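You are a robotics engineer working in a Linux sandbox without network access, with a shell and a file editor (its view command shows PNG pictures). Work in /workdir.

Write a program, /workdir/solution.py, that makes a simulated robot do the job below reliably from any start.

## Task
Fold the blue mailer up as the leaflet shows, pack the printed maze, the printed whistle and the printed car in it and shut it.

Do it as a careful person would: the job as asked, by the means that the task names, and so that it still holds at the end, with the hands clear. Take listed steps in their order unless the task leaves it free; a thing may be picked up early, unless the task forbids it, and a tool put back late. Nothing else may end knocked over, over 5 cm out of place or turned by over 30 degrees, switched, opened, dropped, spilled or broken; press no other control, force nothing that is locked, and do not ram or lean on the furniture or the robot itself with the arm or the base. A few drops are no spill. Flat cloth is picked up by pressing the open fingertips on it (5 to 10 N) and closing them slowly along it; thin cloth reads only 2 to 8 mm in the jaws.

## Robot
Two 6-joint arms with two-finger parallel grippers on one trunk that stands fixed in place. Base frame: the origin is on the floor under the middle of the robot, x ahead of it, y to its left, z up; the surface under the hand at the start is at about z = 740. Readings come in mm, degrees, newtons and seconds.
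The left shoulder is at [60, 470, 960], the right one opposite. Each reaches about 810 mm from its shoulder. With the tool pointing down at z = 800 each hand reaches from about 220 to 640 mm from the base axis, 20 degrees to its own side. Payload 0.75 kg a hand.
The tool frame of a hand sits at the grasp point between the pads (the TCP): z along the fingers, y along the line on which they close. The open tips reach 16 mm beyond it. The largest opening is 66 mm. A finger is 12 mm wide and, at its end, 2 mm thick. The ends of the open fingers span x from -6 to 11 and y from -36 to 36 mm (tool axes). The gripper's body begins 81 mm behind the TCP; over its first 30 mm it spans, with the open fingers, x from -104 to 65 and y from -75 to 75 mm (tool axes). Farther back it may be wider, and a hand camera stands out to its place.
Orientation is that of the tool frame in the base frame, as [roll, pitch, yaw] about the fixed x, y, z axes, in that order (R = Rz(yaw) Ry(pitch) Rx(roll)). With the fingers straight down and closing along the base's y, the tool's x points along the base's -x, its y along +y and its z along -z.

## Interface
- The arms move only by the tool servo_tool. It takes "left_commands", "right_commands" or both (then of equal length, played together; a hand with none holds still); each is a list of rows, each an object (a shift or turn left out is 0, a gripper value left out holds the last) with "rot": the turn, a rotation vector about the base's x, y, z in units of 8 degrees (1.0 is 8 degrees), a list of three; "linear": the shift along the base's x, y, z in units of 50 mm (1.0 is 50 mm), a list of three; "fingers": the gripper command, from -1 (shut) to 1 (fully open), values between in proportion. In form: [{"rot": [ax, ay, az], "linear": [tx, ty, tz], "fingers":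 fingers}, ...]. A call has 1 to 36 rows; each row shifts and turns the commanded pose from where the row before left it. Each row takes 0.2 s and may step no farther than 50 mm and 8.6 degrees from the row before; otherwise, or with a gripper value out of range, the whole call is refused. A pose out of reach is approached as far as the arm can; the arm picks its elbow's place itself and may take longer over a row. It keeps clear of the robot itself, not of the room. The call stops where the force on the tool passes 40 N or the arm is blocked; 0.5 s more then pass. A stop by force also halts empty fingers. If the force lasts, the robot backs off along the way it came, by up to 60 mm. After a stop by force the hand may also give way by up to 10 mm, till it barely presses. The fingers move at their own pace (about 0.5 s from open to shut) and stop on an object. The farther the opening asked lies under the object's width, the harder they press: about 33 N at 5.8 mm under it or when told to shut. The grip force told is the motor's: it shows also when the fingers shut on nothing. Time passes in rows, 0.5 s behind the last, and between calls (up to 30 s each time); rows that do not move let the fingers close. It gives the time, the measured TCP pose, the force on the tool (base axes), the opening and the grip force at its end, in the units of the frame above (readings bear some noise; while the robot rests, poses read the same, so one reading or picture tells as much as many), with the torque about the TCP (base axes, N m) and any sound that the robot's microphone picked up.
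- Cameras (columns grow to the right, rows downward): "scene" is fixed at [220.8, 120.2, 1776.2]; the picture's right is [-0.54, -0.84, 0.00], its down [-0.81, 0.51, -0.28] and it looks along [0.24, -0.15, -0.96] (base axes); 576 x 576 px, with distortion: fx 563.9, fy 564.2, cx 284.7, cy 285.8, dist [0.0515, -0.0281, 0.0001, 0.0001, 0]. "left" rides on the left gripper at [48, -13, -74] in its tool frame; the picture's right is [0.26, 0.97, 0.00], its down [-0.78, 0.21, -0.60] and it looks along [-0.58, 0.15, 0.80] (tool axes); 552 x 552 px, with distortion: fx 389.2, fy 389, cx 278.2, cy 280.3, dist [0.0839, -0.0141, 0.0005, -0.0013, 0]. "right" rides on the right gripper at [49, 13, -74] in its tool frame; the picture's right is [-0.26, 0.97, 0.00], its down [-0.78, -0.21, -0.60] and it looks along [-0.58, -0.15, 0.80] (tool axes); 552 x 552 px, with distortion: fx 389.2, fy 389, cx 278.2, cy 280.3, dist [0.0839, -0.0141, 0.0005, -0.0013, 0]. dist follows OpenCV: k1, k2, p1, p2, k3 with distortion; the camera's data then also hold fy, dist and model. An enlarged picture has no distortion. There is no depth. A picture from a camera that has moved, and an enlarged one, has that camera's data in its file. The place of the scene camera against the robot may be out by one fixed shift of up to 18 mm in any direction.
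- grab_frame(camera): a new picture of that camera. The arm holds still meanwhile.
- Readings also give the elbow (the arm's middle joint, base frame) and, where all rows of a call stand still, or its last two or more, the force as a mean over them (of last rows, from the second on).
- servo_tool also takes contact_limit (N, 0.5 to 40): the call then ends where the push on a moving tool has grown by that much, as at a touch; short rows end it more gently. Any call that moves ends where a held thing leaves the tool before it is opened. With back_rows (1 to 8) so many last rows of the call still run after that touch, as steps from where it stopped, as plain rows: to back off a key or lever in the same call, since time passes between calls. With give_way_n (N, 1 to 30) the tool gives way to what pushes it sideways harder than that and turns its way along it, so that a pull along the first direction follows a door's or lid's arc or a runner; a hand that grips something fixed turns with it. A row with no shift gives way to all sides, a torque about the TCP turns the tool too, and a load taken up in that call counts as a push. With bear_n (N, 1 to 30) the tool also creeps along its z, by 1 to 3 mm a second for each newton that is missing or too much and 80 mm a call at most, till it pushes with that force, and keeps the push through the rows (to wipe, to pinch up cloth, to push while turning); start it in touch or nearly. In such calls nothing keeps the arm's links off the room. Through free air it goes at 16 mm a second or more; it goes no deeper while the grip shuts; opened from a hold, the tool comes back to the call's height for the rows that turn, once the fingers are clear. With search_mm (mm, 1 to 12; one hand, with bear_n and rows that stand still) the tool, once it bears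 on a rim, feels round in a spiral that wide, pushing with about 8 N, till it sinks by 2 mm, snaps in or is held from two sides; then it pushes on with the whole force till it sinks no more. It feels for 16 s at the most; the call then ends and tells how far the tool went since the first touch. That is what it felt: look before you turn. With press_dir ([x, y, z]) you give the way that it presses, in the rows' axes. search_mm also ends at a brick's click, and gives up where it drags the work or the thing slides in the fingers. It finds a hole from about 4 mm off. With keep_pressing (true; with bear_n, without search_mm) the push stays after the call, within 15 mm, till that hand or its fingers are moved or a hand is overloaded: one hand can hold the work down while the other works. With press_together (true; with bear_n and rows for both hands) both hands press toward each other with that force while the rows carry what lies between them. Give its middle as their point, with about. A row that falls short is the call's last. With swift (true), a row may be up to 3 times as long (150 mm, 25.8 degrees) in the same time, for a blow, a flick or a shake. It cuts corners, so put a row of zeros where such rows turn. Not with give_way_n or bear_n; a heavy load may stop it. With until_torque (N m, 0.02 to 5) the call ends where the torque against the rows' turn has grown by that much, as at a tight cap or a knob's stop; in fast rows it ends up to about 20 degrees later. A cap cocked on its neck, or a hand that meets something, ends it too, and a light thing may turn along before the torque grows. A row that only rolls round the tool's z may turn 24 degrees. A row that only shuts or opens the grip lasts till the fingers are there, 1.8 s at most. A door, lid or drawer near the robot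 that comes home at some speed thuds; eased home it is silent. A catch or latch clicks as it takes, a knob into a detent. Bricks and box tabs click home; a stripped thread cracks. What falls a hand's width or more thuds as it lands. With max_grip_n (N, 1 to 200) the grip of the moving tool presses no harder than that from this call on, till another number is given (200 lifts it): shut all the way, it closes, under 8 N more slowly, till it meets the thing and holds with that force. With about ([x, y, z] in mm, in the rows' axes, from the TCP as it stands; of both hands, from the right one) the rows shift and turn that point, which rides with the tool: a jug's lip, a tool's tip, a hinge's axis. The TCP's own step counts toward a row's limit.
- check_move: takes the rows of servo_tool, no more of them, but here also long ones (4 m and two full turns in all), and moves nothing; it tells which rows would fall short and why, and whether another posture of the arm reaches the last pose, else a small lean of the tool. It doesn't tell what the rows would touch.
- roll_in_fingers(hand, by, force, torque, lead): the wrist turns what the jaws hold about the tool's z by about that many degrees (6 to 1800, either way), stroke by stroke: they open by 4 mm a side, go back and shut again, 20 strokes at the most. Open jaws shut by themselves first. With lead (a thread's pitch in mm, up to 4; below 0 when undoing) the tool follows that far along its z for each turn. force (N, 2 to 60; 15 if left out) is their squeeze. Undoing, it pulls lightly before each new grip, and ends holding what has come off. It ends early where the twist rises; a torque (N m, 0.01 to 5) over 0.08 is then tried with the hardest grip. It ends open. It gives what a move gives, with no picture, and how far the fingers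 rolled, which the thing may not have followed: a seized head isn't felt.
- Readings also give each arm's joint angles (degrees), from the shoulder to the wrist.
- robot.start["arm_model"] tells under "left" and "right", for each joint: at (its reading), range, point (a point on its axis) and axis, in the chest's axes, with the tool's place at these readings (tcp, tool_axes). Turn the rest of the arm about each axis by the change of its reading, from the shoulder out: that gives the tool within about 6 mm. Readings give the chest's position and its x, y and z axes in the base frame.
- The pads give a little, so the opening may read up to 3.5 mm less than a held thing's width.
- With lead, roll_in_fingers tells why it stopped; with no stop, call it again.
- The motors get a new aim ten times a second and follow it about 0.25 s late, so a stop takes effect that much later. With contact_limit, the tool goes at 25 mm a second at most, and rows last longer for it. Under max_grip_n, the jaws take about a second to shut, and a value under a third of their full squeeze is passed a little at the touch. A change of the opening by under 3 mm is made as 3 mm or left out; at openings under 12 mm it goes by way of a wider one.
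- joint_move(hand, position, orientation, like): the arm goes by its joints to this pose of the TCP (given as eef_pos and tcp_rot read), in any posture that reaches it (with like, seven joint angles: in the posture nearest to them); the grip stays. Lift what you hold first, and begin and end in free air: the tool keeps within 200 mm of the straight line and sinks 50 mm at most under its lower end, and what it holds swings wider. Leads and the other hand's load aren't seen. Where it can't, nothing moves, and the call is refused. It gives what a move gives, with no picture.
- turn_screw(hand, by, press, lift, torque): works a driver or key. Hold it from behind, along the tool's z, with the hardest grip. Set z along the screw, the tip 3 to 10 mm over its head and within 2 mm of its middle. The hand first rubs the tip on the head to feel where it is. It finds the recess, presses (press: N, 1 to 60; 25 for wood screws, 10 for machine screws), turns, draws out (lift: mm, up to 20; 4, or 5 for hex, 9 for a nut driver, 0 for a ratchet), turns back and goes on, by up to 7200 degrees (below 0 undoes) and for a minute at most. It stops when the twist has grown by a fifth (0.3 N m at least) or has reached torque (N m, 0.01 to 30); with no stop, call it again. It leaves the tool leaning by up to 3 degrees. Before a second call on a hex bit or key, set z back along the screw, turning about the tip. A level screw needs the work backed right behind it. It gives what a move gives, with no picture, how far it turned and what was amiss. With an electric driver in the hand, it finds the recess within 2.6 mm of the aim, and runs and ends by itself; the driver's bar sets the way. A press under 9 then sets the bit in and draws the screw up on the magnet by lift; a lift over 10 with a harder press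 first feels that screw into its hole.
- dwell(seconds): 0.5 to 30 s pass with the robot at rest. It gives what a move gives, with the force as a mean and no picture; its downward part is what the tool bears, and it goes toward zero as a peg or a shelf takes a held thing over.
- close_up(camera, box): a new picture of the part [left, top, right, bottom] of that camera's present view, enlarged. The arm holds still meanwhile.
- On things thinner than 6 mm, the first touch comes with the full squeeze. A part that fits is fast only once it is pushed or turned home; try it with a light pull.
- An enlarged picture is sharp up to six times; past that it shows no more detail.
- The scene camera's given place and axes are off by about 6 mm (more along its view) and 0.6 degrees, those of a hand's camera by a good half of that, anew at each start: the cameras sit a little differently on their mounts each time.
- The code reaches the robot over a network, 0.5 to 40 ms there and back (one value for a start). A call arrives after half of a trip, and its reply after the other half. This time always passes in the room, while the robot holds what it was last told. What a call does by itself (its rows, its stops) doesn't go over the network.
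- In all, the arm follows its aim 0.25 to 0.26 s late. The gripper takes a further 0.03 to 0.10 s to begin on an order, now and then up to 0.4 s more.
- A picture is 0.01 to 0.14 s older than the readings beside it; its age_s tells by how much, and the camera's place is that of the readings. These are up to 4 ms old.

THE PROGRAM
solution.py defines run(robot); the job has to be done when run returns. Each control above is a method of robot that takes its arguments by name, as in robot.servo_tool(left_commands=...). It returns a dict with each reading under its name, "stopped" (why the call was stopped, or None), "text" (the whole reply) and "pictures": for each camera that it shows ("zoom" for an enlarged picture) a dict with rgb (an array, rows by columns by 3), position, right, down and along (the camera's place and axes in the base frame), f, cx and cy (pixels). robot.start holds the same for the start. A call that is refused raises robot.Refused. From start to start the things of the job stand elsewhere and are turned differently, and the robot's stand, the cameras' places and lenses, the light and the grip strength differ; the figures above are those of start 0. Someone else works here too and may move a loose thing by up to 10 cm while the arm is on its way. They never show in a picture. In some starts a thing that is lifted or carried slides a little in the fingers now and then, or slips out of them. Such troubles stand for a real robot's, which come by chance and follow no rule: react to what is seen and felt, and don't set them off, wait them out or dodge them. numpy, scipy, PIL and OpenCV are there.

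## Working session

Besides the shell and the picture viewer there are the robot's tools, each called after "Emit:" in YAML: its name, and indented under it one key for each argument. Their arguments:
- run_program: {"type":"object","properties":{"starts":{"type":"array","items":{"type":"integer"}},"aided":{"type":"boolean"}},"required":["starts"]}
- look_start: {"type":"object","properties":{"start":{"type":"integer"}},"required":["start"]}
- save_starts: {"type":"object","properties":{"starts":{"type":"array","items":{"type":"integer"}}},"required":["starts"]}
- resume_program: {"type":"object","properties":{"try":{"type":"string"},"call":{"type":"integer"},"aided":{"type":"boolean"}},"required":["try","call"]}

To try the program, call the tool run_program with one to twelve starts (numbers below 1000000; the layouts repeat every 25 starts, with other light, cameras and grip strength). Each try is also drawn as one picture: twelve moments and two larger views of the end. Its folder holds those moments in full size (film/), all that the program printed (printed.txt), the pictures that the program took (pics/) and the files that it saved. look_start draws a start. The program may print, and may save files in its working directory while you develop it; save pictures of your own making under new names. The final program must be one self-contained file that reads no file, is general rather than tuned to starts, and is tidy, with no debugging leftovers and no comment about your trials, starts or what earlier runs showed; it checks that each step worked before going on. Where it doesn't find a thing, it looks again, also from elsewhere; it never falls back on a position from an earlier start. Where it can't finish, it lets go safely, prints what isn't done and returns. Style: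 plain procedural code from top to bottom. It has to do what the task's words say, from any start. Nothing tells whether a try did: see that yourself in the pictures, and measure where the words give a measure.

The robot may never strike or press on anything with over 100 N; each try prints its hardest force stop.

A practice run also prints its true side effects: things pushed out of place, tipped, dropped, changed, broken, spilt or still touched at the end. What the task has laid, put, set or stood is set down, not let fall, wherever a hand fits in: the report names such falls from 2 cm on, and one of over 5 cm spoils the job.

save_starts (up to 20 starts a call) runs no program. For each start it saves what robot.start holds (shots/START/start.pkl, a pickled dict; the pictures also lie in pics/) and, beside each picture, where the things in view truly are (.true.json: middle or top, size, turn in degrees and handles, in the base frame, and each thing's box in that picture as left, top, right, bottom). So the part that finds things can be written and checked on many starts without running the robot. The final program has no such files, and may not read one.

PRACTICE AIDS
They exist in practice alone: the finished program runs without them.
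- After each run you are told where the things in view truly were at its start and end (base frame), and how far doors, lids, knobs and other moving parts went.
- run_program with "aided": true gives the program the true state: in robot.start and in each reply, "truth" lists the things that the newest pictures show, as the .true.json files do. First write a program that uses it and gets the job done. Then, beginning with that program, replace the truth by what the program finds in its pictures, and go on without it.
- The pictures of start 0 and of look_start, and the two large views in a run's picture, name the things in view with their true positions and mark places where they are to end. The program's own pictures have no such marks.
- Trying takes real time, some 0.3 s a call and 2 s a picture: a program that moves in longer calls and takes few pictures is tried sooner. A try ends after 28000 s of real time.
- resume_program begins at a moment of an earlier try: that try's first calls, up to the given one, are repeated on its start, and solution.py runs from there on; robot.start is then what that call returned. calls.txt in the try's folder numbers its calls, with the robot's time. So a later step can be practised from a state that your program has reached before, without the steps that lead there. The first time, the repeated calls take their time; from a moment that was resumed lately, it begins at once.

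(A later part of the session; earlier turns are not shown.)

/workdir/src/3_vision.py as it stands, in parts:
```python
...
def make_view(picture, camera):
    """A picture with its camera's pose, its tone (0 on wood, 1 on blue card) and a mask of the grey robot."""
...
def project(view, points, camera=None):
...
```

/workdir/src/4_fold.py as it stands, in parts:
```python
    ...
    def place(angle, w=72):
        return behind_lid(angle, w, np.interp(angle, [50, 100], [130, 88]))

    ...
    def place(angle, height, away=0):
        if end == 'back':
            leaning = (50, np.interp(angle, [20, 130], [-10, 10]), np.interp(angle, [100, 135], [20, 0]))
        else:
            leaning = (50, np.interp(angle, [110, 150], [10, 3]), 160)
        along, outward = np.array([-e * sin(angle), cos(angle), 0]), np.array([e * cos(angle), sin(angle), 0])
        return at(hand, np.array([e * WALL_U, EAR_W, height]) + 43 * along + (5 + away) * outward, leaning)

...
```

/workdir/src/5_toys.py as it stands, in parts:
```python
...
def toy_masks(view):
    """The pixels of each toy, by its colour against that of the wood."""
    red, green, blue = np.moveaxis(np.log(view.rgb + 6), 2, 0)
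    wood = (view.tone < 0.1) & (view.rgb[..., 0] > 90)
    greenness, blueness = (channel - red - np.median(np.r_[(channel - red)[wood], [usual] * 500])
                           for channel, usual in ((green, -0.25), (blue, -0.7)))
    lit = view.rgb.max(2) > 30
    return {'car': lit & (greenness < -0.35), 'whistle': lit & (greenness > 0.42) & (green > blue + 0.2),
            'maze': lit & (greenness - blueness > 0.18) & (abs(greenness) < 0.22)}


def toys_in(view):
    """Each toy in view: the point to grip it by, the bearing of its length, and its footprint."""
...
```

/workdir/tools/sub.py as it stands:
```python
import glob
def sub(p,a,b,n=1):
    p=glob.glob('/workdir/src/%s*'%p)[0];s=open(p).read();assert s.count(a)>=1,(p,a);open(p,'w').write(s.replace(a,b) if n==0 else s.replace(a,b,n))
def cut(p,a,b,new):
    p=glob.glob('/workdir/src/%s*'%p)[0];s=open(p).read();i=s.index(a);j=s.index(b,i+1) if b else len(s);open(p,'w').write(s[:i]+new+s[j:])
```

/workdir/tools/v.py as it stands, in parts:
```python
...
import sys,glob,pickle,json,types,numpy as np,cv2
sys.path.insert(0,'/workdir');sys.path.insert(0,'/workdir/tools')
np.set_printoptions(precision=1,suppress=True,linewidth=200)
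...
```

Emit:
resume_program:
  try: "087_start28"
  call: 42
  aided: true

```text
start 28: the program ran to its end; ended at 191 s after 51 calls; force stops 0; side effects: none; picture: runs/088_start28/film.png
truly, at the start (base frame, mm): blue mailer middle [325.0, -43.0, 741.0], turned -85.0 degrees; printed maze middle [397.0, 268.0, 748.0], turned -177.0 degrees; blue mailer inside top [329.0, -43.0, 743.0], turned -85.0 degrees; printed whistle middle [603.0, 106.0, 748.0], turned -79.0 degrees; printed car middle [510.0, 215.0, 749.0], turned -163.0 degrees; blue mailer front wall middle [234.0, -51.0, 741.0], turned to 0.0 degrees (shut 90.0, open 0.0); transfer tape middle [285.0, 230.0, 750.0], turned -99.0 degrees; blue mailer right front ear middle [245.0, -167.0, 741.0], turned to -0.0 degrees (shut 90.0, open 0.0); blue mailer right outer wall middle [336.0, -169.0, 741.0], turned to -0.0 degrees (shut 90.0, open 0.0); blue mailer back wall middle [417.0, -36.0, 741.0], turned to -0.0 degrees (shut 90.0, open 0.0); blue mailer left inner wall middle [309.0, 153.0, 741.0], turned to 0.0 degrees (shut 90.0, open 0.0); blue mailer right wall top middle [338.0, -205.0, 741.0], turned to 0.0 degrees (shut 90.0, open 0.0); blue mailer left front ear middle [226.0, 65.0, 741.0], turned to -0.0 degrees (shut 90.0, open 0.0); blue mailer left outer wall middle [315.0, 82.0, 741.0], turned to -0.0 degrees (shut 90.0, open 0.0); blue mailer left wall top middle [312.0, 118.0, 741.0], turned to 0.0 degrees (shut 90.0, open 0.0); blue mailer right back ear middle [425.0, -152.0, 741.0], turned to 0.0 degrees (shut 90.0, open 0.0)
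truly, at the end (base frame, mm): blue mailer middle [325.0, -43.0, 741.0], turned -85.0 degrees; printed maze middle [378.0, 349.0, 748.0], turned -156.0 degrees; blue mailer inside top [329.0, -43.0, 743.0], turned -85.0 degrees; printed whistle middle [549.0, 352.0, 748.0], turned 7.0 degrees; printed car middle [482.0, 286.0, 749.0], turned -160.0 degrees; blue mailer right inner wall middle [341.0, -240.0, 741.0], turned to 0.0 degrees (shut 90.0, open 0.0); transfer tape middle [285.0, 230.0, 750.0], turned -99.0 degrees; blue mailer right wall top middle [338.0, -205.0, 741.0], turned to 0.0 degrees (shut 90.0, open 0.0); blue mailer right outer wall middle [336.0, -169.0, 741.0], turned to -0.0 degrees (shut 90.0, open 0.0); blue mailer left inner wall middle [309.0, 153.0, 741.0], turned to 0.0 degrees (shut 90.0, open 0.0); blue mailer right back ear middle [425.0, -152.0, 741.0], turned to 0.0 degrees (shut 90.0, open 0.0); blue mailer right front ear middle [245.0, -167.0, 741.0], turned to -0.0 degrees (shut 90.0, open 0.0); blue mailer left wall top middle [312.0, 118.0, 741.0], turned to 0.0 degrees (shut 90.0, open 0.0); blue mailer left outer wall middle [315.0, 82.0, 741.0], turned to -0.0 degrees (shut 90.0, open 0.0); blue mailer left back ear middle [406.0, 80.0, 741.0], turned to 0.0 degrees (shut 90.0, open 0.0); blue mailer right lid wing middle [515.0, -135.0, 741.0], turned to 0.0 degrees (shut 90.0, open 0.0)
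truly, parts that move: blue mailer front wall turns from 90 (shut) to 0 (open) degrees: 0 at the start, 0 to 0 on the way, 0 at the end; blue mailer right front ear turns from 90 (shut) to 0 (open) degrees: -0 at the start, -0 to -0 on the way, -0 at the end; blue mailer right outer wall turns from 90 (shut) to 0 (open) degrees: -0 at the start, -0 to -0 on the way, -0 at the end; blue mailer back wall turns from 90 (shut) to 0 (open) degrees: -0 at the start, -0 to -0 on the way, -0 at the end; blue mailer left inner wall turns from 90 (shut) to 0 (open) degrees: 0 at the start, 0 to 0 on the way, 0 at the end; blue mailer right wall top turns from 90 (shut) to 0 (open) degrees: 0 at the start, 0 to 0 on the way, 0 at the end; blue mailer left front ear turns from 90 (shut) to 0 (open) degrees: -0 at the start, -0 to -0 on the way, -0 at the end; blue mailer left outer wall turns from 90 (shut) to 0 (open) degrees: -0 at the start, -0 to -0 on the way, -0 at the end
ok
```

Emit:
resume_program:
  try: "087_start30"
  call: 465
  aided: true

```text
start 30: the program ran to its end; ended at 1309 s after 105 calls; force stops 0; side effects: none; picture: runs/089_start30/film.png
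truly, at the start (base frame, mm): blue mailer middle [297.0, -59.0, 741.0], turned -75.0 degrees; printed maze middle [422.0, 209.0, 748.0], turned -171.0 degrees; blue mailer inside top [301.0, -58.0, 743.0], turned -75.0 degrees; printed whistle middle [569.0, 135.0, 748.0], turned -95.0 degrees; printed car middle [546.0, 260.0, 749.0], turned 171.0 degrees; blue mailer back wall middle [386.0, -36.0, 741.0], turned to -0.0 degrees (shut 90.0, open 0.0); blue mailer right outer wall middle [329.0, -181.0, 741.0], turned to -0.0 degrees (shut 90.0, open 0.0); blue mailer right back ear middle [414.0, -149.0, 741.0], turned to 0.0 degrees (shut 90.0, open 0.0); blue mailer right wall top middle [338.0, -216.0, 741.0], turned to 0.0 degrees (shut 90.0, open 0.0); blue mailer front wall middle [209.0, -82.0, 741.0], turned to 0.0 degrees (shut 90.0, open 0.0); blue mailer right front ear middle [239.0, -194.0, 741.0], turned to -0.0 degrees (shut 90.0, open 0.0); blue mailer right inner wall middle [347.0, -250.0, 741.0], turned to 0.0 degrees (shut 90.0, open 0.0); blue mailer lid middle [473.0, -13.0, 741.0], turned to -0.0 degrees (shut 90.0, open 0.0); blue mailer right lid wing middle [500.0, -116.0, 741.0], turned to 0.0 degrees (shut 90.0, open 0.0); transfer tape middle [285.0, 280.0, 750.0], turned -99.0 degrees; blue mailer left back ear middle [355.0, 76.0, 741.0], turned to 0.0 degrees (shut 90.0, open 0.0)
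truly, at the end (base frame, mm): blue mailer middle [389.0, -16.0, 741.0], turned -90.0 degrees; printed maze middle [405.0, -12.0, 751.0], turned 179.0 degrees; blue mailer inside top [393.0, -16.0, 743.0], turned -90.0 degrees; printed whistle middle [399.0, 44.0, 751.0], turned 164.0 degrees; printed car middle [401.0, -68.0, 752.0], turned -177.0 degrees; blue mailer left wall top middle [389.0, 74.0, 806.0], turned to 90.8 degrees (shut 90.0, open 0.0); blue mailer left front ear middle [356.0, 75.0, 773.0], turned to 89.5 degrees (shut 90.0, open 0.0); blue mailer left lid wing middle [450.0, 90.0, 865.0], turned to 1.0 degrees (shut 90.0, open 0.0); blue mailer left outer wall middle [389.0, 78.0, 774.0], turned to 89.6 degrees (shut 90.0, open 0.0); blue mailer left inner wall middle [389.0, 71.0, 774.0], turned to 88.5 degrees (shut 90.0, open 0.0); blue mailer front wall middle [329.0, -15.0, 774.0], turned to 89.5 degrees (shut 90.0, open 0.0); blue mailer tuck flap middle [452.0, -16.0, 950.0], turned to 0.1 degrees (shut 90.0, open 0.0); blue mailer lid middle [450.0, -16.0, 864.0], turned to -1.0 degrees (shut 90.0, open 0.0); transfer tape middle [285.0, 280.0, 750.0], turned -99.0 degrees; blue mailer back wall middle [448.0, -16.0, 774.0], turned to 89.4 degrees (shut 90.0, open 0.0); blue mailer right lid wing middle [450.0, -122.0, 864.0], turned to -3.0 degrees (shut 90.0, open 0.0)
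truly, parts that move: blue mailer back wall turns from 90 (shut) to 0 (open) degrees: -0 at the start, -0.1 to 139.4 on the way, 89.4 at the end; blue mailer right outer wall turns from 90 (shut) to 0 (open) degrees: -0 at the start, -0.1 to 90.4 on the way, 89.6 at the end; blue mailer right back ear turns from 90 (shut) to 0 (open) degrees: 0 at the start, -22.6 to 154 on the way, 89.5 at the end; blue mailer right wall top turns from 90 (shut) to 0 (open) degrees: 0 at the start, 0 to 99.5 on the way, 92.4 at the end; blue mailer front wall turns from 90 (shut) to 0 (open) degrees: 0 at the start, 0 to 148.9 on the way, 89.5 at the end; blue mailer right front ear turns from 90 (shut) to 0 (open) degrees: -0 at the start, -30.1 to 148.5 on the way, 89.5 at the end; blue mailer right inner wall turns from 90 (shut) to 0 (open) degrees: 0 at the start, -0.1 to 109.8 on the way, 86.9 at the end; blue mailer lid turns from 90 (shut) to 0 (open) degrees: -0 at the start, -3.3 to 8.1 on the way, -1 at the end
ok
```

Emit:
resume_program:
  try: "087_start36"
  call: 489
  aided: true

```text
start 36: the program ran to its end; ended at 1364 s after 109 calls; force stops 0; side effects: none; picture: runs/090_start36/film.png
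truly, at the start (base frame, mm): blue mailer middle [308.0, -82.0, 741.0], turned -84.0 degrees; printed maze middle [320.0, 250.0, 748.0], turned 166.0 degrees; blue mailer inside top [312.0, -82.0, 743.0], turned -84.0 degrees; printed whistle middle [442.0, 162.0, 748.0], turned -54.0 degrees; printed car middle [444.0, 268.0, 749.0], turned -165.0 degrees; blue mailer back wall middle [399.0, -73.0, 741.0], turned to -0.0 degrees (shut 90.0, open 0.0); blue mailer front wall middle [217.0, -92.0, 741.0], turned to 0.0 degrees (shut 90.0, open 0.0); blue mailer left back ear middle [386.0, 42.0, 741.0], turned to 0.0 degrees (shut 90.0, open 0.0); blue mailer right back ear middle [409.0, -189.0, 741.0], turned to 0.0 degrees (shut 90.0, open 0.0); blue mailer left outer wall middle [295.0, 43.0, 741.0], turned to -0.0 degrees (shut 90.0, open 0.0); blue mailer right outer wall middle [321.0, -208.0, 741.0], turned to -0.0 degrees (shut 90.0, open 0.0); blue mailer lid middle [489.0, -64.0, 741.0], turned to -0.0 degrees (shut 90.0, open 0.0); blue mailer left wall top middle [292.0, 79.0, 741.0], turned to 0.0 degrees (shut 90.0, open 0.0); blue mailer right wall top middle [324.0, -244.0, 741.0], turned to 0.0 degrees (shut 90.0, open 0.0); blue mailer left front ear middle [207.0, 24.0, 741.0], turned to -0.0 degrees (shut 90.0, open 0.0); blue mailer right front ear middle [230.0, -207.0, 741.0], turned to -0.0 degrees (shut 90.0, open 0.0)
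truly, at the end (base frame, mm): blue mailer middle [394.0, -19.0, 741.0], turned -91.0 degrees; printed maze middle [407.0, -15.0, 751.0], turned 179.0 degrees; blue mailer inside top [398.0, -20.0, 743.0], turned -91.0 degrees; printed whistle middle [412.0, 33.0, 751.0], turned -16.0 degrees; printed car middle [408.0, -71.0, 752.0], turned -180.0 degrees; blue mailer left wall top middle [395.0, 71.0, 806.0], turned to 92.3 degrees (shut 90.0, open 0.0); blue mailer left front ear middle [362.0, 71.0, 773.0], turned to 89.5 degrees (shut 90.0, open 0.0); blue mailer left lid wing middle [456.0, 86.0, 865.0], turned to 1.0 degrees (shut 90.0, open 0.0); blue mailer left outer wall middle [395.0, 74.0, 774.0], turned to 89.6 degrees (shut 90.0, open 0.0); blue mailer left inner wall middle [395.0, 67.0, 774.0], turned to 87.1 degrees (shut 90.0, open 0.0); blue mailer front wall middle [335.0, -19.0, 774.0], turned to 89.5 degrees (shut 90.0, open 0.0); blue mailer tuck flap middle [458.0, -20.0, 950.0], turned to 0.1 degrees (shut 90.0, open 0.0); blue mailer lid middle [456.0, -20.0, 864.0], turned to -1.0 degrees (shut 90.0, open 0.0); transfer tape middle [235.0, 280.0, 750.0], turned -99.0 degrees; blue mailer right lid wing middle [456.0, -126.0, 864.0], turned to -3.0 degrees (shut 90.0, open 0.0); blue mailer back wall middle [454.0, -20.0, 774.0], turned to 89.4 degrees (shut 90.0, open 0.0)
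truly, parts that move: blue mailer back wall turns from 90 (shut) to 0 (open) degrees: -0 at the start, -0.1 to 139.5 on the way, 89.4 at the end; blue mailer front wall turns from 90 (shut) to 0 (open) degrees: 0 at the start, 0 to 148 on the way, 89.5 at the end; blue mailer left back ear turns from 90 (shut) to 0 (open) degrees: 0 at the start, -24.3 to 151.3 on the way, 89.5 at the end; blue mailer right back ear turns from 90 (shut) to 0 (open) degrees: 0 at the start, -24.3 to 153.9 on the way, 89.5 at the end; blue mailer left outer wall turns from 90 (shut) to 0 (open) degrees: -0 at the start, -0.1 to 90.4 on the way, 89.6 at the end; blue mailer right outer wall turns from 90 (shut) to 0 (open) degrees: -0 at the start, -0.1 to 90.4 on the way, 89.6 at the end; blue mailer lid turns from 90 (shut) to 0 (open) degrees: -0 at the start, -2.7 to 8 on the way, -1 at the end; blue mailer left wall top turns from 90 (shut) to 0 (open) degrees: 0 at the start, -0.4 to 99.4 on the way, 92.3 at the end
ok
```

Emit:
resume_program:
  try: "087_start39"
  call: 498
  aided: true

```text
start 39: the program ran to its end; ended at 1324 s after 75 calls; force stops 0; side effects: order whistle was dropped, not set down; printed whistle was let fall 8 cm into its place; picture: runs/091_start39/film.png
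truly, at the start (base frame, mm): blue mailer middle [301.0, -44.0, 741.0], turned -58.0 degrees; printed maze middle [458.0, 281.0, 748.0], turned 153.0 degrees; blue mailer inside top [304.0, -42.0, 743.0], turned -58.0 degrees; printed whistle middle [576.0, 109.0, 748.0], turned -70.0 degrees; printed car middle [580.0, 188.0, 749.0], turned -157.0 degrees; transfer tape middle [285.0, 230.0, 750.0], turned -99.0 degrees; blue mailer left lid wing middle [399.0, 142.0, 741.0], turned to 0.0 degrees (shut 90.0, open 0.0); blue mailer left back ear middle [316.0, 102.0, 741.0], turned to 0.0 degrees (shut 90.0, open 0.0); blue mailer front wall middle [223.0, -92.0, 741.0], turned to 0.0 degrees (shut 90.0, open 0.0); blue mailer back wall middle [378.0, 4.0, 741.0], turned to -0.0 degrees (shut 90.0, open 0.0); blue mailer left outer wall middle [234.0, 63.0, 741.0], turned to -0.0 degrees (shut 90.0, open 0.0); blue mailer right outer wall middle [367.0, -151.0, 741.0], turned to -0.0 degrees (shut 90.0, open 0.0); blue mailer left front ear middle [163.0, 7.0, 741.0], turned to -0.0 degrees (shut 90.0, open 0.0); blue mailer right front ear middle [285.0, -191.0, 741.0], turned to -0.0 degrees (shut 90.0, open 0.0); blue mailer left inner wall middle [197.0, 123.0, 741.0], turned to 0.0 degrees (shut 90.0, open 0.0); blue mailer left wall top middle [215.0, 93.0, 741.0], turned to 0.0 degrees (shut 90.0, open 0.0)
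truly, at the end (base frame, mm): blue mailer middle [391.0, -14.0, 741.0], turned -91.0 degrees; printed maze middle [407.0, -9.0, 751.0], turned 88.0 degrees; blue mailer inside top [395.0, -14.0, 743.0], turned -91.0 degrees; printed whistle middle [408.0, 27.0, 756.0], turned -2.0 degrees; printed car middle [406.0, -65.0, 752.0], turned -180.0 degrees; blue mailer left wall top middle [393.0, 76.0, 806.0], turned to 91.0 degrees (shut 90.0, open 0.0); blue mailer left front ear middle [360.0, 76.0, 773.0], turned to 89.5 degrees (shut 90.0, open 0.0); blue mailer left lid wing middle [453.0, 91.0, 865.0], turned to 1.0 degrees (shut 90.0, open 0.0); blue mailer left outer wall middle [393.0, 79.0, 774.0], turned to 89.6 degrees (shut 90.0, open 0.0); blue mailer left inner wall middle [393.0, 72.0, 774.0], turned to 88.4 degrees (shut 90.0, open 0.0); transfer tape middle [285.0, 230.0, 750.0], turned -99.0 degrees; blue mailer front wall middle [332.0, -13.0, 774.0], turned to 89.5 degrees (shut 90.0, open 0.0); blue mailer tuck flap middle [454.0, -15.0, 950.0], turned to 0.1 degrees (shut 90.0, open 0.0); blue mailer lid middle [452.0, -15.0, 864.0], turned to -0.8 degrees (shut 90.0, open 0.0); blue mailer right lid wing middle [452.0, -121.0, 864.0], turned to -3.1 degrees (shut 90.0, open 0.0); blue mailer back wall middle [451.0, -15.0, 774.0], turned to 89.4 degrees (shut 90.0, open 0.0)
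truly, parts that move: blue mailer left lid wing turns from 90 (shut) to 0 (open) degrees: 0 at the start, 0 to 3.7 on the way, 1 at the end; blue mailer left back ear turns from 90 (shut) to 0 (open) degrees: 0 at the start, -23.2 to 150.6 on the way, 89.5 at the end; blue mailer front wall turns from 90 (shut) to 0 (open) degrees: 0 at the start, 0 to 147.4 on the way, 89.5 at the end; blue mailer back wall turns from 90 (shut) to 0 (open) degrees: -0 at the start, -0.1 to 92.3 on the way, 89.4 at the end; blue mailer left outer wall turns from 90 (shut) to 0 (open) degrees: -0 at the start, -0.4 to 90.4 on the way, 89.6 at the end; blue mailer right outer wall turns from 90 (shut) to 0 (open) degrees: -0 at the start, -0.1 to 90.4 on the way, 89.6 at the end; blue mailer left front ear turns from 90 (shut) to 0 (open) degrees: -0 at the start, -26.4 to 152.1 on the way, 89.5 at the end; blue mailer right front ear turns from 90 (shut) to 0 (open) degrees: -0 at the start, -26.4 to 150.4 on the way, 89.5 at the end
ok
```

Emit:
resume_program:
  try: "087_start41"
  call: 486
  aided: true

```text
start 41: the program ran to its end; ended at 1269 s after 70 calls; force stops 0; side effects: order maze was dropped, not set down; printed maze was let fall 9 cm into its place; picture: runs/092_start41/film.png
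truly, at the start (base frame, mm): blue mailer middle [300.0, -108.0, 741.0], turned -109.0 degrees; printed maze middle [412.0, 267.0, 748.0], turned 175.0 degrees; blue mailer inside top [304.0, -109.0, 743.0], turned -109.0 degrees; printed whistle middle [535.0, 63.0, 748.0], turned -101.0 degrees; printed car middle [570.0, 200.0, 749.0], turned -147.0 degrees; blue mailer back wall middle [387.0, -137.0, 741.0], turned to -0.0 degrees (shut 90.0, open 0.0); blue mailer right back ear middle [348.0, -247.0, 741.0], turned to 0.0 degrees (shut 90.0, open 0.0); blue mailer right outer wall middle [259.0, -227.0, 741.0], turned to -0.0 degrees (shut 90.0, open 0.0); blue mailer front wall middle [213.0, -78.0, 741.0], turned to 0.0 degrees (shut 90.0, open 0.0); blue mailer left back ear middle [422.0, -27.0, 741.0], turned to 0.0 degrees (shut 90.0, open 0.0); blue mailer left outer wall middle [340.0, 12.0, 741.0], turned to -0.0 degrees (shut 90.0, open 0.0); blue mailer lid middle [472.0, -166.0, 741.0], turned to -0.0 degrees (shut 90.0, open 0.0); blue mailer right wall top middle [248.0, -261.0, 741.0], turned to 0.0 degrees (shut 90.0, open 0.0); blue mailer right front ear middle [177.0, -189.0, 741.0], turned to -0.0 degrees (shut 90.0, open 0.0); blue mailer left wall top middle [352.0, 46.0, 741.0], turned to 0.0 degrees (shut 90.0, open 0.0); blue mailer right lid wing middle [438.0, -267.0, 741.0], turned to 0.0 degrees (shut 90.0, open 0.0)
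truly, at the end (base frame, mm): blue mailer middle [396.0, -15.0, 741.0], turned -89.0 degrees; printed maze middle [388.0, 28.0, 751.0], turned 179.0 degrees; blue mailer inside top [400.0, -15.0, 743.0], turned -89.0 degrees; printed whistle middle [417.0, 34.0, 765.0], turned 172.0 degrees; printed car middle [451.0, 354.0, 749.0], turned -154.0 degrees; blue mailer tuck flap middle [459.0, -14.0, 950.0], turned to 0.1 degrees (shut 90.0, open 0.0); blue mailer lid middle [457.0, -14.0, 864.0], turned to -1.0 degrees (shut 90.0, open 0.0); blue mailer right lid wing middle [460.0, -120.0, 864.0], turned to -2.9 degrees (shut 90.0, open 0.0); blue mailer front wall middle [337.0, -16.0, 774.0], turned to 89.5 degrees (shut 90.0, open 0.0); blue mailer left lid wing middle [455.0, 92.0, 865.0], turned to 1.0 degrees (shut 90.0, open 0.0); blue mailer right wall top middle [397.0, -105.0, 806.0], turned to 91.1 degrees (shut 90.0, open 0.0); blue mailer left wall top middle [395.0, 75.0, 806.0], turned to 91.8 degrees (shut 90.0, open 0.0); blue mailer right front ear middle [364.0, -106.0, 773.0], turned to 89.5 degrees (shut 90.0, open 0.0); blue mailer left front ear middle [362.0, 75.0, 773.0], turned to 89.5 degrees (shut 90.0, open 0.0); blue mailer right outer wall middle [397.0, -108.0, 774.0], turned to 89.6 degrees (shut 90.0, open 0.0); blue mailer right inner wall middle [397.0, -101.0, 774.0], turned to 88.3 degrees (shut 90.0, open 0.0)
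truly, parts that move: blue mailer back wall turns from 90 (shut) to 0 (open) degrees: -0 at the start, -0.1 to 92.3 on the way, 89.4 at the end; blue mailer right back ear turns from 90 (shut) to 0 (open) degrees: 0 at the start, -27.8 to 149.6 on the way, 89.5 at the end; blue mailer right outer wall turns from 90 (shut) to 0 (open) degrees: -0 at the start, -0.1 to 90.4 on the way, 89.6 at the end; blue mailer front wall turns from 90 (shut) to 0 (open) degrees: 0 at the start, 0 to 149.6 on the way, 89.5 at the end; blue mailer left back ear turns from 90 (shut) to 0 (open) degrees: 0 at the start, -27.8 to 154.1 on the way, 89.5 at the end; blue mailer left outer wall turns from 90 (shut) to 0 (open) degrees: -0 at the start, -0.2 to 90.4 on the way, 89.6 at the end; blue mailer lid turns from 90 (shut) to 0 (open) degrees: -0 at the start, -2.6 to 8 on the way, -1 at the end; blue mailer right wall top turns from 90 (shut) to 0 (open) degrees: 0 at the start, 0 to 99.4 on the way, 91.1 at the end
Not done: the whistle was not found
```

```bash
cd /workdir && for d in 088_start28 089_start30 090_start36 091_start39 092_start41; do echo $d; grep -v "close" runs/$d/out.txt | cut -c1-150 | head -22; done; ls runs/092_start41/pics | tail -30 | tr '\n' ' '
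```

```text
088_start28
resumed 087_start28 1 mismatch 0.5
== step 1 call 42 t 103 real 31
42 set_aside car
   46 car [507. 218.] 16 [24. 52.] [510.0, 215.0, 749.0] -163.0 0
DROP at [185.3 316.2  37. ]
    SETBACK 56 set_aside the car is not in the fingers
56 recover
58 set_aside car
   62 car [479. 288.] 20 [24. 52.] [482.0, 286.0, 749.0] -160.0 0
62 set_aside whistle
   64 whistle [597. 120.] -62 [25. 52.] [603.0, 106.0, 748.0] -79.0 0
   77 whistle [534. 353.] 24 [26. 51.] [549.0, 352.0, 748.0] 7.0 0
77 set_aside maze
   79 maze [395. 270.] 94 [48. 48.] [397.0, 268.0, 748.0] -177.0 0
   92 maze [375. 350.] 114 [48. 48.] [378.0, 349.0, 748.0] -156.0 0
== step 2 call 93 t 191 real 63
089_start30
resumed 087_start30 10 mismatch 0.4
== step 10 call 465 t 1138 real 528
465 pull
   477 see 0.74 396,-15,0.3 e7,2,0.3 outerL=89 topL=82(91) innerL=98(88) topR=83(92) innerR=98(87) earBR=91(90)
477 pack maze
   480 maze [533. 351.] 115 [48. 48.] [531.0, 347.0, 748.0] -155.0 0
DROP at [ 50.6 315.2  39.1]
    SETBACK 491 pack the maze is not in the fingers
491 recover
493 pack maze
   497 maze [446. 302.] 14 [48. 48.] [442.0, 298.0, 748.0] -167.0 0
497 set_aside maze
   499 maze [446. 301.] 14 [48. 48.] [442.0, 298.0, 748.0] -167.0 0
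   512 maze [538. 350.] 25 [48. 48.] [535.0, 346.0, 748.0] -156.0 0
512 pack maze
   514 maze [538. 350.] 115 [48. 48.] [535.0, 346.0, 748.0] -156.0 0
   530 maze [414. -12.] 90 [45. 45.] [406.0, -14.0, 751.0] 180.0 0
530 pack whistle
   532 whistle [456. 349.] -158 [26. 51.] [441.0, 345.0, 748.0] -174.0 0
   548 whistle [416.  42.] -178 [26. 52.] [399.0, 44.0, 751.0] 164.0 0
548 pack car
   550 car [550. 265.] 171 [24. 52.] [546.0, 260.0, 749.0] 171.0 0
090_start36
resumed 087_start36 10 mismatch 0.7
== step 10 call 489 t 1185 real 558
489 pull
   502 see 0.76 396,-17,-0.3 e1,3,-0.0 outerL=90 topL=81(92) innerL=98(87) earFL=92(90) earBL=91(90) outerR=88 topR=83(92) innerR=98(87)
502 pack maze
   505 maze [373. 350.] 117 [47. 48.] [371.0, 348.0, 748.0] -154.0 0
DROP at [ -8.2 165.   96. ]
    SETBACK 517 pack the maze is not in the fingers
517 recover
519 pack maze
   525 maze [384. 148.] 90 [47. 47.] [383.0, 146.0, 748.0] 179.0 0
525 set_aside maze
   527 maze [385. 148.] 90 [46. 47.] [383.0, 146.0, 748.0] 179.0 0
   540 maze [375. 351.] 117 [47. 48.] [373.0, 349.0, 748.0] -154.0 0
540 pack maze
   542 maze [374. 351.] 117 [47. 48.] [373.0, 349.0, 748.0] -154.0 0
   558 maze [411. -18.] 180 [44. 46.] [408.0, -19.0, 751.0] 180.0 0
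558 pack whistle
   560 whistle [534. 354.] 25 [25. 51.] [544.0, 353.0, 748.0] 9.0 0
   576 whistle [402.  37.] 0 [26. 51.] [412.0, 33.0, 751.0] -16.0 0
576 pack car
   578 car [454. 354.] 24 [24. 52.] [452.0, 350.0, 749.0] -155.0 0
091_start39
resumed 087_start39 10 mismatch 0.3
== step 10 call 498 t 1190 real 555
498 pull
   510 see 0.71 392,-13,-0.0 e1,1,0.9 outerL=89 topL=82(91) innerL=98(88) earFL=91(90) topR=83(92) innerR=98(87)
510 pack maze
   513 maze [375. 351.] 24 [48. 48.] [377.0, 350.0, 748.0] 114.0 0
   529 maze [408. -12.] 90 [45. 45.] [408.0, -14.0, 751.0] 89.0 0
529 pack whistle
   531 whistle [535. 351.] 34 [26. 51.] [549.0, 351.0, 748.0] 16.0 0
DROP at [-1.5 76.2 96. ]
    SETBACK 543 pack the whistle is not in the fingers
543 recover
545 pack whistle
   551 whistle [399.  26.] 4 [19. 49.] [408.0, 27.0, 756.0] -2.0 90
551 pack car
   553 car [455. 356.] 23 [24. 52.] [457.0, 354.0, 749.0] -157.0 0
   569 car [406. -64.] 180 [23. 51.] [406.0, -65.0, 752.0] -180.0 0
   573 see 0.74 392,-13,-0.0 e0,1,1.1 topL=82(91) innerL=98(88) topR=83(92) innerR=98(87)
== step 11 call 573 t 1324 real 609
092_start41
resumed 087_start41 10 mismatch 0.4
== step 10 call 486 t 1154 real 514
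486 pull
   499 see 0.73 396,-17,0.1 e-0,-2,-0.5 outerL=90 topL=81(92) innerL=98(88) earFL=91(90) earBL=93(90) topR=83(91) innerR=98(88) earFR=91(90)
499 pack maze
   502 maze [374. 350.] 114 [48. 48.] [369.0, 352.0, 748.0] -155.0 0
DROP at [-1.  47.1 96. ]
    512 heard thud
    SETBACK 514 pack the maze is not in the fingers
514 recover
516 pack maze
   522 maze [390.  30.] 180 [44. 45.] [390.0, 32.0, 751.0] -179.0 0
522 pack whistle
   524 whistle [535. 351.] -154 [25. 51.] [517.0, 352.0, 748.0] -170.0 0
GIVEUP the whistle was not found
553_right.json 553_right.png 556_left.json 556_left.png 573_left.json 573_left.png 575_left.json 575_left.png 577_left.json 577_left.png 579_left.json 579_left.png 595_left.json 595_left.png 597_left.json 597_left.png 599_left.json 599_left.png 601_left.json 601_left.png 603_left.json 603_left.png 606_left.json 606_left.png 608_left.json 608_left.png 610_left.json 610_left.png 612_left.json 612_left.png 
```

```bash
cd /workdir && ls runs/092_start41/pics | grep png | tr '\n' ' '; tail -32 runs/092_start41/calls.txt | cut -c1-100 | head -8; cat tools/mont.py | head -12
```

```text
540_right.png 551_right.png 553_right.png 556_left.png 573_left.png 575_left.png 577_left.png 579_left.png 595_left.png 597_left.png 599_left.png 601_left.png 603_left.png 606_left.png 608_left.png 610_left.png 612_left.png 525 1229.9 s servo_tool
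526 1231.3 s servo_tool
527 1232.5 s servo_tool
528 1233.6 s servo_tool
529 1234.6 s servo_tool
530 1236.0 s servo_tool
531 1237.5 s servo_tool
532 1239.3 s servo_tool
import sys, cv2, numpy as np
def montage(files, out, cols=3, size=None, labels=None):
    ims=[]
    for i,f in enumerate(files):
        im=cv2.imread(f) if isinstance(f,str) else f.copy()
        if size: im=cv2.resize(im,(size,int(size*im.shape[0]/im.shape[1])),interpolation=cv2.INTER_AREA if size<im.shape[1] else cv2.INTER_CUBIC)
        lab=labels[i] if labels else (f[-28:] if isinstance(f,str) else str(i))
        cv2.putText(im,lab,(4,16),0,0.5,(0,0,0),3);cv2.putText(im,lab,(4,16),0,0.5,(0,255,255),1)
        ims.append(im)
    h=max(i.shape[0] for i in ims);w=max(i.shape[1] for i in ims)
    rows=(len(ims)+cols-1)//cols
    M=np.zeros((rows*h,cols*w,3),np.uint8)
```

```bash
cd /workdir && P=runs/092_start41/pics; python3 tools/mont.py view/a.png 3 420 $P/577_left.png $P/579_left.png $P/595_left.png $P/597_left.png $P/599_left.png $P/610_left.png
```

```text
(no output)
```

View /workdir/view/a.png

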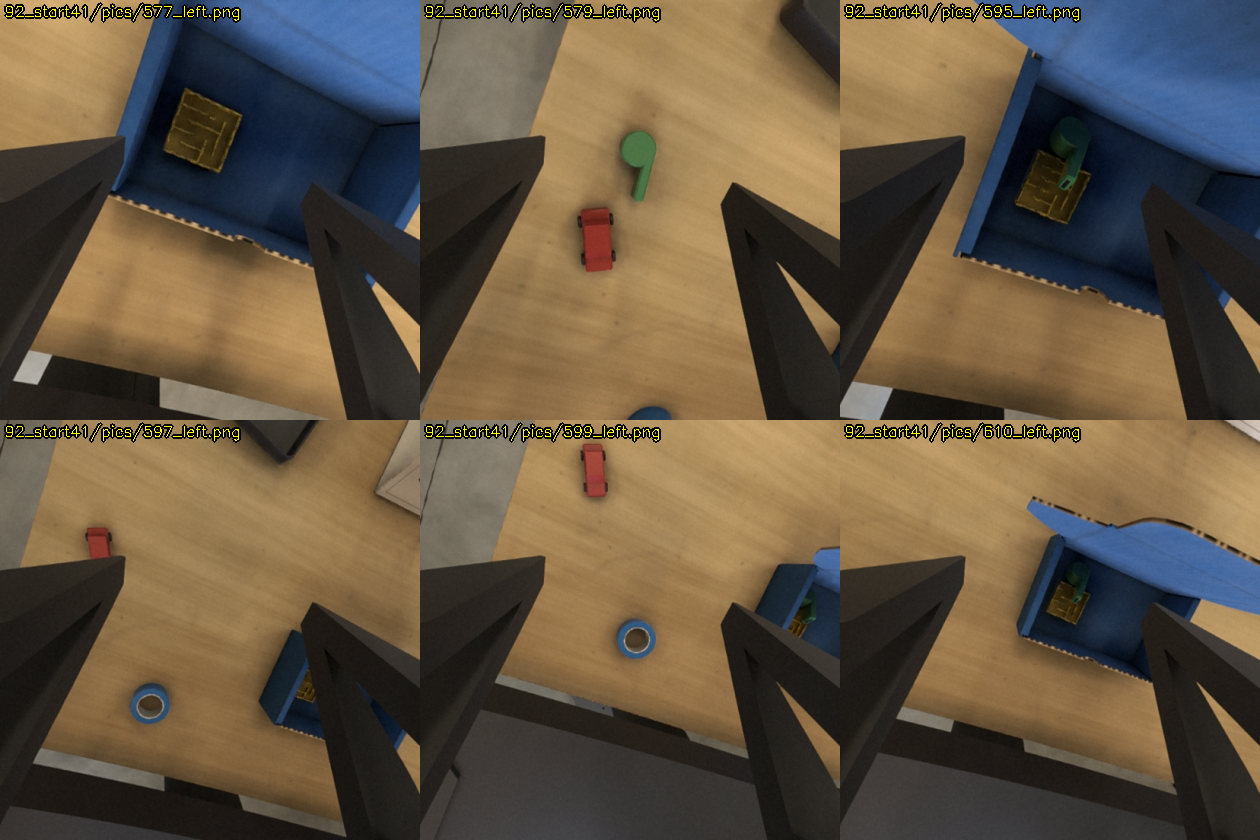

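```bash
cd /workdir && cat > /tmp/col.py <<'E'
import sys,glob,pickle,json,cv2,numpy as np
sys.path.insert(0,'/workdir')
exec(''.join(open(f).read() for f in sorted(glob.glob('/workdir/src/[1-5]_*.py'))))
np.set_printoptions(precision=2,suppress=True,linewidth=200)
def chans(view):
    red, green, blue = np.moveaxis(np.log(view.rgb + 6), 2, 0)
    wood = (view.tone < 0.1) & (view.rgb[..., 0] > 90)
    g,b=(c - red - np.median(np.r_[(c - red)[wood], [u] * 500]) for c, u in ((green, -0.25), (blue, -0.7)))
    return g,b,green-blue
rows=[]
for d in sorted(glob.glob('runs/08[067]_*/')+glob.glob('runs/07[67]_*/'))+['runs/092_start41/']:
    L=pickle.load(open(d+'log.pkl','rb'))
    fr=[e for e in L if e['name']=='grab_frame']
    pics=sorted(p for p in glob.glob(d+'pics/*.png') if not p.split('/')[-1].startswith('000'))
    pics=sorted(pics,key=lambda p:int(p.split('/')[-1].split('_')[0]))[-len(fr):]
    idx=[i for i,e in enumerate(fr) if e['by']=='hand_view' and e['toys'].get('whistle') and abs(e['toys']['whistle'][0][1])<80 and e['toys']['whistle'][0][2]>750 and 'left' in pics[i] and e['n']>300]
    if not idx: continue
    i=idx[0];rgb=cv2.imread(pics[i])[...,::-1];j=json.load(open(pics[i][:-3]+'json'));j['rgb']=rgb
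    v=make_view(j,np.eye(4));g,b,gb=chans(v)
    m=(g>0.42)&(g-b>-0.62)&(v.rgb.max(2)>12)
    m=cv2.morphologyEx(m.astype(np.uint8),cv2.MORPH_OPEN,np.ones((7,7)))
    n,lab,st,_=cv2.connectedComponentsWithStats(m)
    if n<2: print(d,'none');continue
    k=1+st[1:,4].argmax();w=cv2.erode((lab==k).astype(np.uint8),np.ones((5,5)))>0
    card=cv2.erode(((g>0.42)&(cv2.dilate((lab==k).astype(np.uint8),np.ones((15,15)))==0)).astype(np.uint8),np.ones((5,5)))>0
    print(d[5:-1],st[k,4],'other',st[1:,4].sum()-st[k,4],'whistle g',np.percentile(g[w],[5,50]),'g-b',np.percentile((g-b)[w],[5,50]),'raw',np.percentile(gb[w],[5,50]),'max',np.percentile(v.rgb.max(2)[w],[5,50]).round(),'card g-b',np.percentile((g-b)[card],[50,99.5]))
E
python3 /tmp/col.py
```

```text
076_start0 2975 other 0 whistle g [0.57 0.63] g-b [-0.2  -0.07] raw [0.21 0.34] max [26. 61.] card g-b [-0.79 -0.7 ]
076_start1 2949 other 0 whistle g [0.52 0.58] g-b [-0.22 -0.11] raw [0.24 0.35] max [31. 65.] card g-b [-0.77 -0.7 ]
076_start2 3041 other 0 whistle g [0.56 0.62] g-b [-0.25 -0.06] raw [0.21 0.4 ] max [27. 58.] card g-b [-0.79 -0.68]
076_start4 3136 other 0 whistle g [0.57 0.63] g-b [-0.23 -0.05] raw [0.22 0.4 ] max [40. 69.] card g-b [-0.79 -0.67]
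077_start10 3022 other 0 whistle g [0.58 0.65] g-b [-0.2  -0.03] raw [0.24 0.41] max [32. 68.] card g-b [-0.77 -0.68]
077_start12 3073 other 0 whistle g [0.58 0.66] g-b [-0.19 -0.02] raw [0.31 0.48] max [31. 59.] card g-b [-0.81 -0.69]
077_start6 3078 other 0 whistle g [0.53 0.6 ] g-b [-0.21 -0.03] raw [0.26 0.44] max [44. 89.] card g-b [-0.78 -0.69]
077_start7 2891 other 0 whistle g [0.59 0.65] g-b [-0.2  -0.12] raw [0.24 0.32] max [33. 56.] card g-b [-0.81 -0.71]
077_start8 2869 other 0 whistle g [0.6  0.67] g-b [-0.17 -0.07] raw [0.31 0.42] max [30. 50.] card g-b [-0.81 -0.73]
077_start9 3331 other 0 whistle g [0.52 0.64] g-b [-0.55 -0.05] raw [-0.03  0.47] max [22. 64.] card g-b [-0.79 -0.67]
080_start13 2821 other 0 whistle g [0.62 0.69] g-b [-0.2  -0.12] raw [0.2  0.27] max [39. 50.] card g-b [-0.8  -0.69]
080_start14 3082 other 0 whistle g [0.56 0.61] g-b [-0.17 -0.03] raw [0.24 0.38] max [31. 54.] card g-b [-0.78 -0.69]
080_start16 2923 other 0 whistle g [0.52 0.6 ] g-b [-0.2  -0.08] raw [0.25 0.36] max [31. 69.] card g-b [-0.78 -0.69]
080_start17 3012 other 0 whistle g [0.53 0.58] g-b [-0.22 -0.08] raw [0.24 0.39] max [32. 59.] card g-b [-0.83 -0.65]
080_start20 2999 other 248 whistle g [0.54 0.58] g-b [-0.15 -0.04] raw [0.34 0.45] max [35. 64.] card g-b [-0.83 -0.62]
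080_start21 2910 other 0 whistle g [0.58 0.65] g-b [-0.18 -0.07] raw [0.26 0.36] max [31. 66.] card g-b [-0.76 -0.67]
080_start22 3150 other 279 whistle g [0.51 0.57] g-b [-0.22 -0.03] raw [0.23 0.43] max [36. 75.] card g-b [-0.79 -0.63]
080_start23 3007 other 0 whistle g [0.56 0.63] g-b [-0.27 -0.08] raw [0.18 0.36] max [28. 62.] card g-b [-0.78 -0.69]
080_start24 3523 other 244 whistle g [0.49 0.59] g-b [-0.58 -0.03] raw [-0.14  0.41] max [31. 72.] card g-b [-0.79 -0.61]
086_start25 3660 other 409 whistle g [0.5  0.58] g-b [-0.58 -0.01] raw [-0.17  0.4 ] max [34. 73.] card g-b [-0.78 -0.61]
086_start26 2792 other 0 whistle g [0.53 0.6 ] g-b [-0.21 -0.1 ] raw [0.2  0.31] max [35. 67.] card g-b [-0.75 -0.69]
086_start27 3422 other 0 whistle g [0.49 0.58] g-b [-0.57 -0.05] raw [-0.14  0.38] max [27. 84.] card g-b [-0.78 -0.7 ]
086_start29 2998 other 0 whistle g [0.6  0.66] g-b [-0.21 -0.07] raw [0.18 0.32] max [37. 78.] card g-b [-0.76 -0.66]
086_start31 3023 other 0 whistle g [0.57 0.6 ] g-b [-0.19 -0.05] raw [0.28 0.42] max [41. 77.] card g-b [-0.78 -0.69]
086_start32 3064 other 0 whistle g [0.54 0.61] g-b [-0.24 -0.03] raw [0.22 0.43] max [31. 72.] card g-b [-0.8  -0.69]
086_start33 2984 other 0 whistle g [0.55 0.59] g-b [-0.17 -0.04] raw [0.32 0.44] max [40. 70.] card g-b [-0.8  -0.67]
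086_start34 3168 other 0 whistle g [0.57 0.69] g-b [-0.51 -0.07] raw [-0.04  0.41] max [22. 76.] card g-b [-0.77 -0.69]
086_start35 2998 other 0 whistle g [0.58 0.63] g-b [-0.17 -0.02] raw [0.3  0.45] max [34. 59.] card g-b [-0.8  -0.68]
086_start37 2991 other 0 whistle g [0.57 0.62] g-b [-0.21 -0.07] raw [0.22 0.36] max [38. 61.] card g-b [-0.8  -0.69]
086_start38 3034 other 0 whistle g [0.59 0.65] g-b [-0.21 -0.03] raw [0.21 0.39] max [27. 52.] card g-b [-0.8  -0.69]
086_start40 3032 other 0 whistle g [0.55 0.61] g-b [-0.19 -0.05] raw [0.28 0.41] max [37. 68.] card g-b [-0.79 -0.72]
087_start28 3045 other 0 whistle g [0.56 0.66] g-b [-0.16 -0.01] raw [0.32 0.47] max [32. 63.] card g-b [-0.77 -0.66]
087_start30 3026 other 0 whistle g [0.57 0.69] g-b [-0.25 -0.07] raw [0.23 0.41] max [21. 54.] card g-b [-0.79 -0.69]
087_start36 3159 other 0 whistle g [0.57 0.64] g-b [-0.21 -0.04] raw [0.26 0.43] max [36. 71.] card g-b [-0.77 -0.69]
087_start39 3139 other 0 whistle g [0.57 0.65] g-b [-0.25 -0.  ] raw [0.22 0.47] max [27. 64.] card g-b [-0.79 -0.67]
087_start41 2792 other 0 whistle g [0.59 0.67] g-b [-0.18 -0.1 ] raw [0.23 0.31] max [27. 51.] card g-b [-0.81 -0.67]
087_start42 3020 other 0 whistle g [0.58 0.65] g-b [-0.17 -0.03] raw [0.22 0.35] max [42. 71.] card g-b [-0.74 -0.64]
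087_start43 3183 other 215 whistle g [0.54 0.58] g-b [-0.19  0.01] raw [0.26 0.46] max [29. 67.] card g-b [-0.8  -0.62]
087_start44 3030 other 136 whistle g [0.6  0.67] g-b [-0.2 -0.1] raw [0.25 0.35] max [38. 63.] card g-b [-0.77 -0.66]
087_start45 3064 other 0 whistle g [0.49 0.54] g-b [-0.18 -0.06] raw [0.32 0.44] max [35. 60.] card g-b [-0.8  -0.66]
087_start46 3151 other 0 whistle g [0.6  0.64] g-b [-0.43 -0.08] raw [0.03 0.39] max [20. 61.] card g-b [-0.76 -0.68]
087_start47 3193 other 178 whistle g [0.52 0.56] g-b [-0.19 -0.01] raw [0.27 0.45] max [28. 65.] card g-b [-0.8  -0.61]
087_start48 3141 other 0 whistle g [0.5  0.61] g-b [-0.37  0.01] raw [0.06 0.44] max [28. 58.] card g-b [-0.83 -0.64]
092_start41 2836 other 0 whistle g [0.61 0.89] g-b [-0.51 -0.34] raw [-0.1   0.08] max [21. 30.] card g-b [-0.81 -0.67]
```

```bash
cd /workdir && cat > tools/col.py <<'E'
# colour margins of the toys in all close look_down pictures; also runs toys_in on them
import sys,glob,pickle,json,cv2,numpy as np
sys.path.insert(0,'/workdir')
exec(''.join(open(f).read() for f in sorted(glob.glob('/workdir/src/[1-5]_*.py'))))
np.set_printoptions(precision=2,suppress=True,linewidth=200)
def chans(view):
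    red, green, blue = np.moveaxis(np.log(view.rgb + 6), 2, 0)
    wood = (view.tone < 0.1) & (view.rgb[..., 0] > 90)
    return [c - red - np.median(np.r_[(c - red)[wood], [u] * 500]) for c, u in ((green, -0.25), (blue, -0.7))]
R={};E={};F=[]
for d in sorted(glob.glob('runs/08[067]_*/')+glob.glob('runs/07[67]_*/'))+['runs/092_start41/','runs/091_start39/']:
    L=pickle.load(open(d+'log.pkl','rb'));sn=pickle.load(open(d+'snaps.pkl','rb'))
    mount=max(sn.values(),key=lambda v:v[0])[1]['mount']['left']
    fr=[e for e in L if e['name']=='grab_frame']
    pics=sorted((p for p in glob.glob(d+'pics/*.png') if not p.split('/')[-1].startswith('000')),key=lambda p:int(p.split('/')[-1].split('_')[0]))[-len(fr):]
    views={n for v in pickle.load(open(d+'views.pkl','rb')) for n in v['ns']}
    for e,p in zip(fr,pics):
        if 'left' not in p or e['n'] in views or e['n']<41 or not e['toys']: continue
        j=json.load(open(p[:-3]+'json'));j['rgb']=cv2.imread(p)[...,::-1]
        v=make_view(j,e['true']['left']@mount);g,b=chans(v);seen=toys_in(v)
        for k,(c,yaw,tl) in e['toys'].items():
            c=np.array(c);px=project(v,c+8*Z);inbox=c[2]>750 and abs(c[1])<80 and e['n']>300
            if k in seen and norm(seen[k].place-c[:2])>30 and e['age'].get(k,0)<99: F.append((p,k,seen[k].place.round(),c,np.round(seen[k].size)))
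            if norm(px-[278,195])>60 or norm(v.camera[:3,3]-c)>300: continue
            E.setdefault((k,inbox),[]).append((*(seen[k].size if k in seen else (0,0)),norm(seen[k].place-c[:2]) if k in seen else 99))
            if k=='whistle': continue
            if k in seen: px=project(v,np.r_[seen[k].place,c[2]+5])
            m=cv2.circle(np.zeros(g.shape,np.uint8),tuple(px.astype(int).tolist()),12 if k=='car' else 24,1,-1)>0
            R.setdefault((k,inbox),[]).append(np.r_[np.percentile(g[m],[10,90]),np.percentile((g-b)[m],[10,50]),np.percentile(v.rgb.max(2)[m],[10,50])])
for k,r in R.items(): r=np.array(r);print(k,len(r),'g10,g90,gb10,gb50,max10,max50: min',r.min(0),'max',r.max(0))
for k,r in E.items(): r=np.array(r);print(k,len(r),'size, err: min',r.min(0),'med',np.median(r,0),'max',r.max(0))
for f in F[:15]: print('FALSE',*f)
print(len(F))
E
python3 tools/col.py
```

```text
('car', np.False_) 110 g10,g90,gb10,gb50,max10,max50: min [ -0.79  -0.76  -0.28  -0.27 121.8  122.57] max [ -0.64  -0.61  -0.23  -0.22 202.13 203.59]
('car', True) 44 g10,g90,gb10,gb50,max10,max50: min [-0.91 -0.64 -0.5  -0.45 42.34 64.7 ] max [ -0.49  -0.4   -0.34  -0.32 103.68 114.52]
('maze', np.False_) 135 g10,g90,gb10,gb50,max10,max50: min [-0.13 -0.01  0.32  0.4  73.7  87.38] max [ -0.04   0.04   0.49   0.66 138.31 161.44]
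('maze', True) 50 g10,g90,gb10,gb50,max10,max50: min [-0.07  0.    0.12  0.26 35.49 48.59] max [  0.02   0.45   0.39   0.57  98.17 110.77]
('car', np.False_) 110 size, err: min [23.   51.    1.02] med [24.15 52.19  4.34] max [24.86 52.87 10.45]
('whistle', np.False_) 140 size, err: min [24.   49.85  3.29] med [25.31 51.   13.45] max [26.54 52.33 24.46]
('car', True) 44 size, err: min [22. 43.  1.] med [23.   51.    3.52] max [24.   52.32 10.61]
('whistle', True) 46 size, err: min [0.   0.   4.67] med [25.   51.73 13.51] max [26.68 53.   99.  ]
('maze', np.False_) 135 size, err: min [46.   47.    0.64] med [47.42 47.95  3.91] max [48.84 52.74 11.1 ]
('maze', True) 50 size, err: min [44.  44.   0.5] med [45.  45.   3.9] max [46.   47.   10.97]
0
```

```bash
cd /workdir && cat > /tmp/t.py <<'E'
import sys; sys.path.insert(0,'/workdir/tools')
from sub import *
sub('5',"""    lit = view.rgb.max(2) > 30
    return {'car': lit & (greenness < -0.35), 'whistle': lit & (greenness > 0.42) & (green > blue + 0.2),
            'maze': lit & (greenness - blueness > 0.18) & (abs(greenness) < 0.22)}
""","""    lit, yellowness = view.rgb.max(2) > 22, greenness - blueness  # inside the mailer all is dim and bluish
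    return {'car': lit & (greenness < -0.3), 'whistle': lit & (greenness > 0.42) & (yellowness > -0.42),
            'maze': lit & (yellowness > 0.16) & (abs(greenness) < 0.22)}
""")
E
python3 /tmp/t.py; python3 tools/col.py | tail -12
```

```text
('car', np.False_) 110 g10,g90,gb10,gb50,max10,max50: min [ -0.79  -0.76  -0.28  -0.27 121.8  122.57] max [ -0.64  -0.61  -0.23  -0.22 202.13 203.59]
('car', True) 44 g10,g90,gb10,gb50,max10,max50: min [-0.89 -0.65 -0.5  -0.45 60.39 64.16] max [ -0.5   -0.42  -0.35  -0.32 103.68 114.52]
('maze', np.False_) 135 g10,g90,gb10,gb50,max10,max50: min [-0.13 -0.01  0.32  0.4  73.7  87.42] max [ -0.04   0.04   0.49   0.66 138.31 161.44]
('maze', True) 50 g10,g90,gb10,gb50,max10,max50: min [-0.07  0.    0.09  0.26 35.19 48.07] max [  0.02   0.5    0.4    0.57  98.17 110.77]
('car', np.False_) 110 size, err: min [23.73 51.    1.01] med [24.32 52.39  4.22] max [25.08 53.57 10.59]
('whistle', np.False_) 140 size, err: min [24.   49.85  3.29] med [25.31 51.   13.45] max [26.54 52.33 24.46]
('car', True) 44 size, err: min [22.   46.    1.12] med [23.   52.    3.28] max [24.   53.   10.61]
('whistle', True) 46 size, err: min [20.74 40.    3.51] med [26.   53.   13.28] max [27.27 53.06 20.02]
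('maze', np.False_) 135 size, err: min [46.88 47.    0.77] med [47.68 48.09  3.86] max [48.84 56.79 11.17]
('maze', True) 50 size, err: min [44.  44.   0.5] med [45.   45.92  3.91] max [46.   47.   10.26]
FALSE runs/092_start41/pics/599_left.png whistle [410.  -0.] [417.  34. 765.] [22. 44.]
1
```

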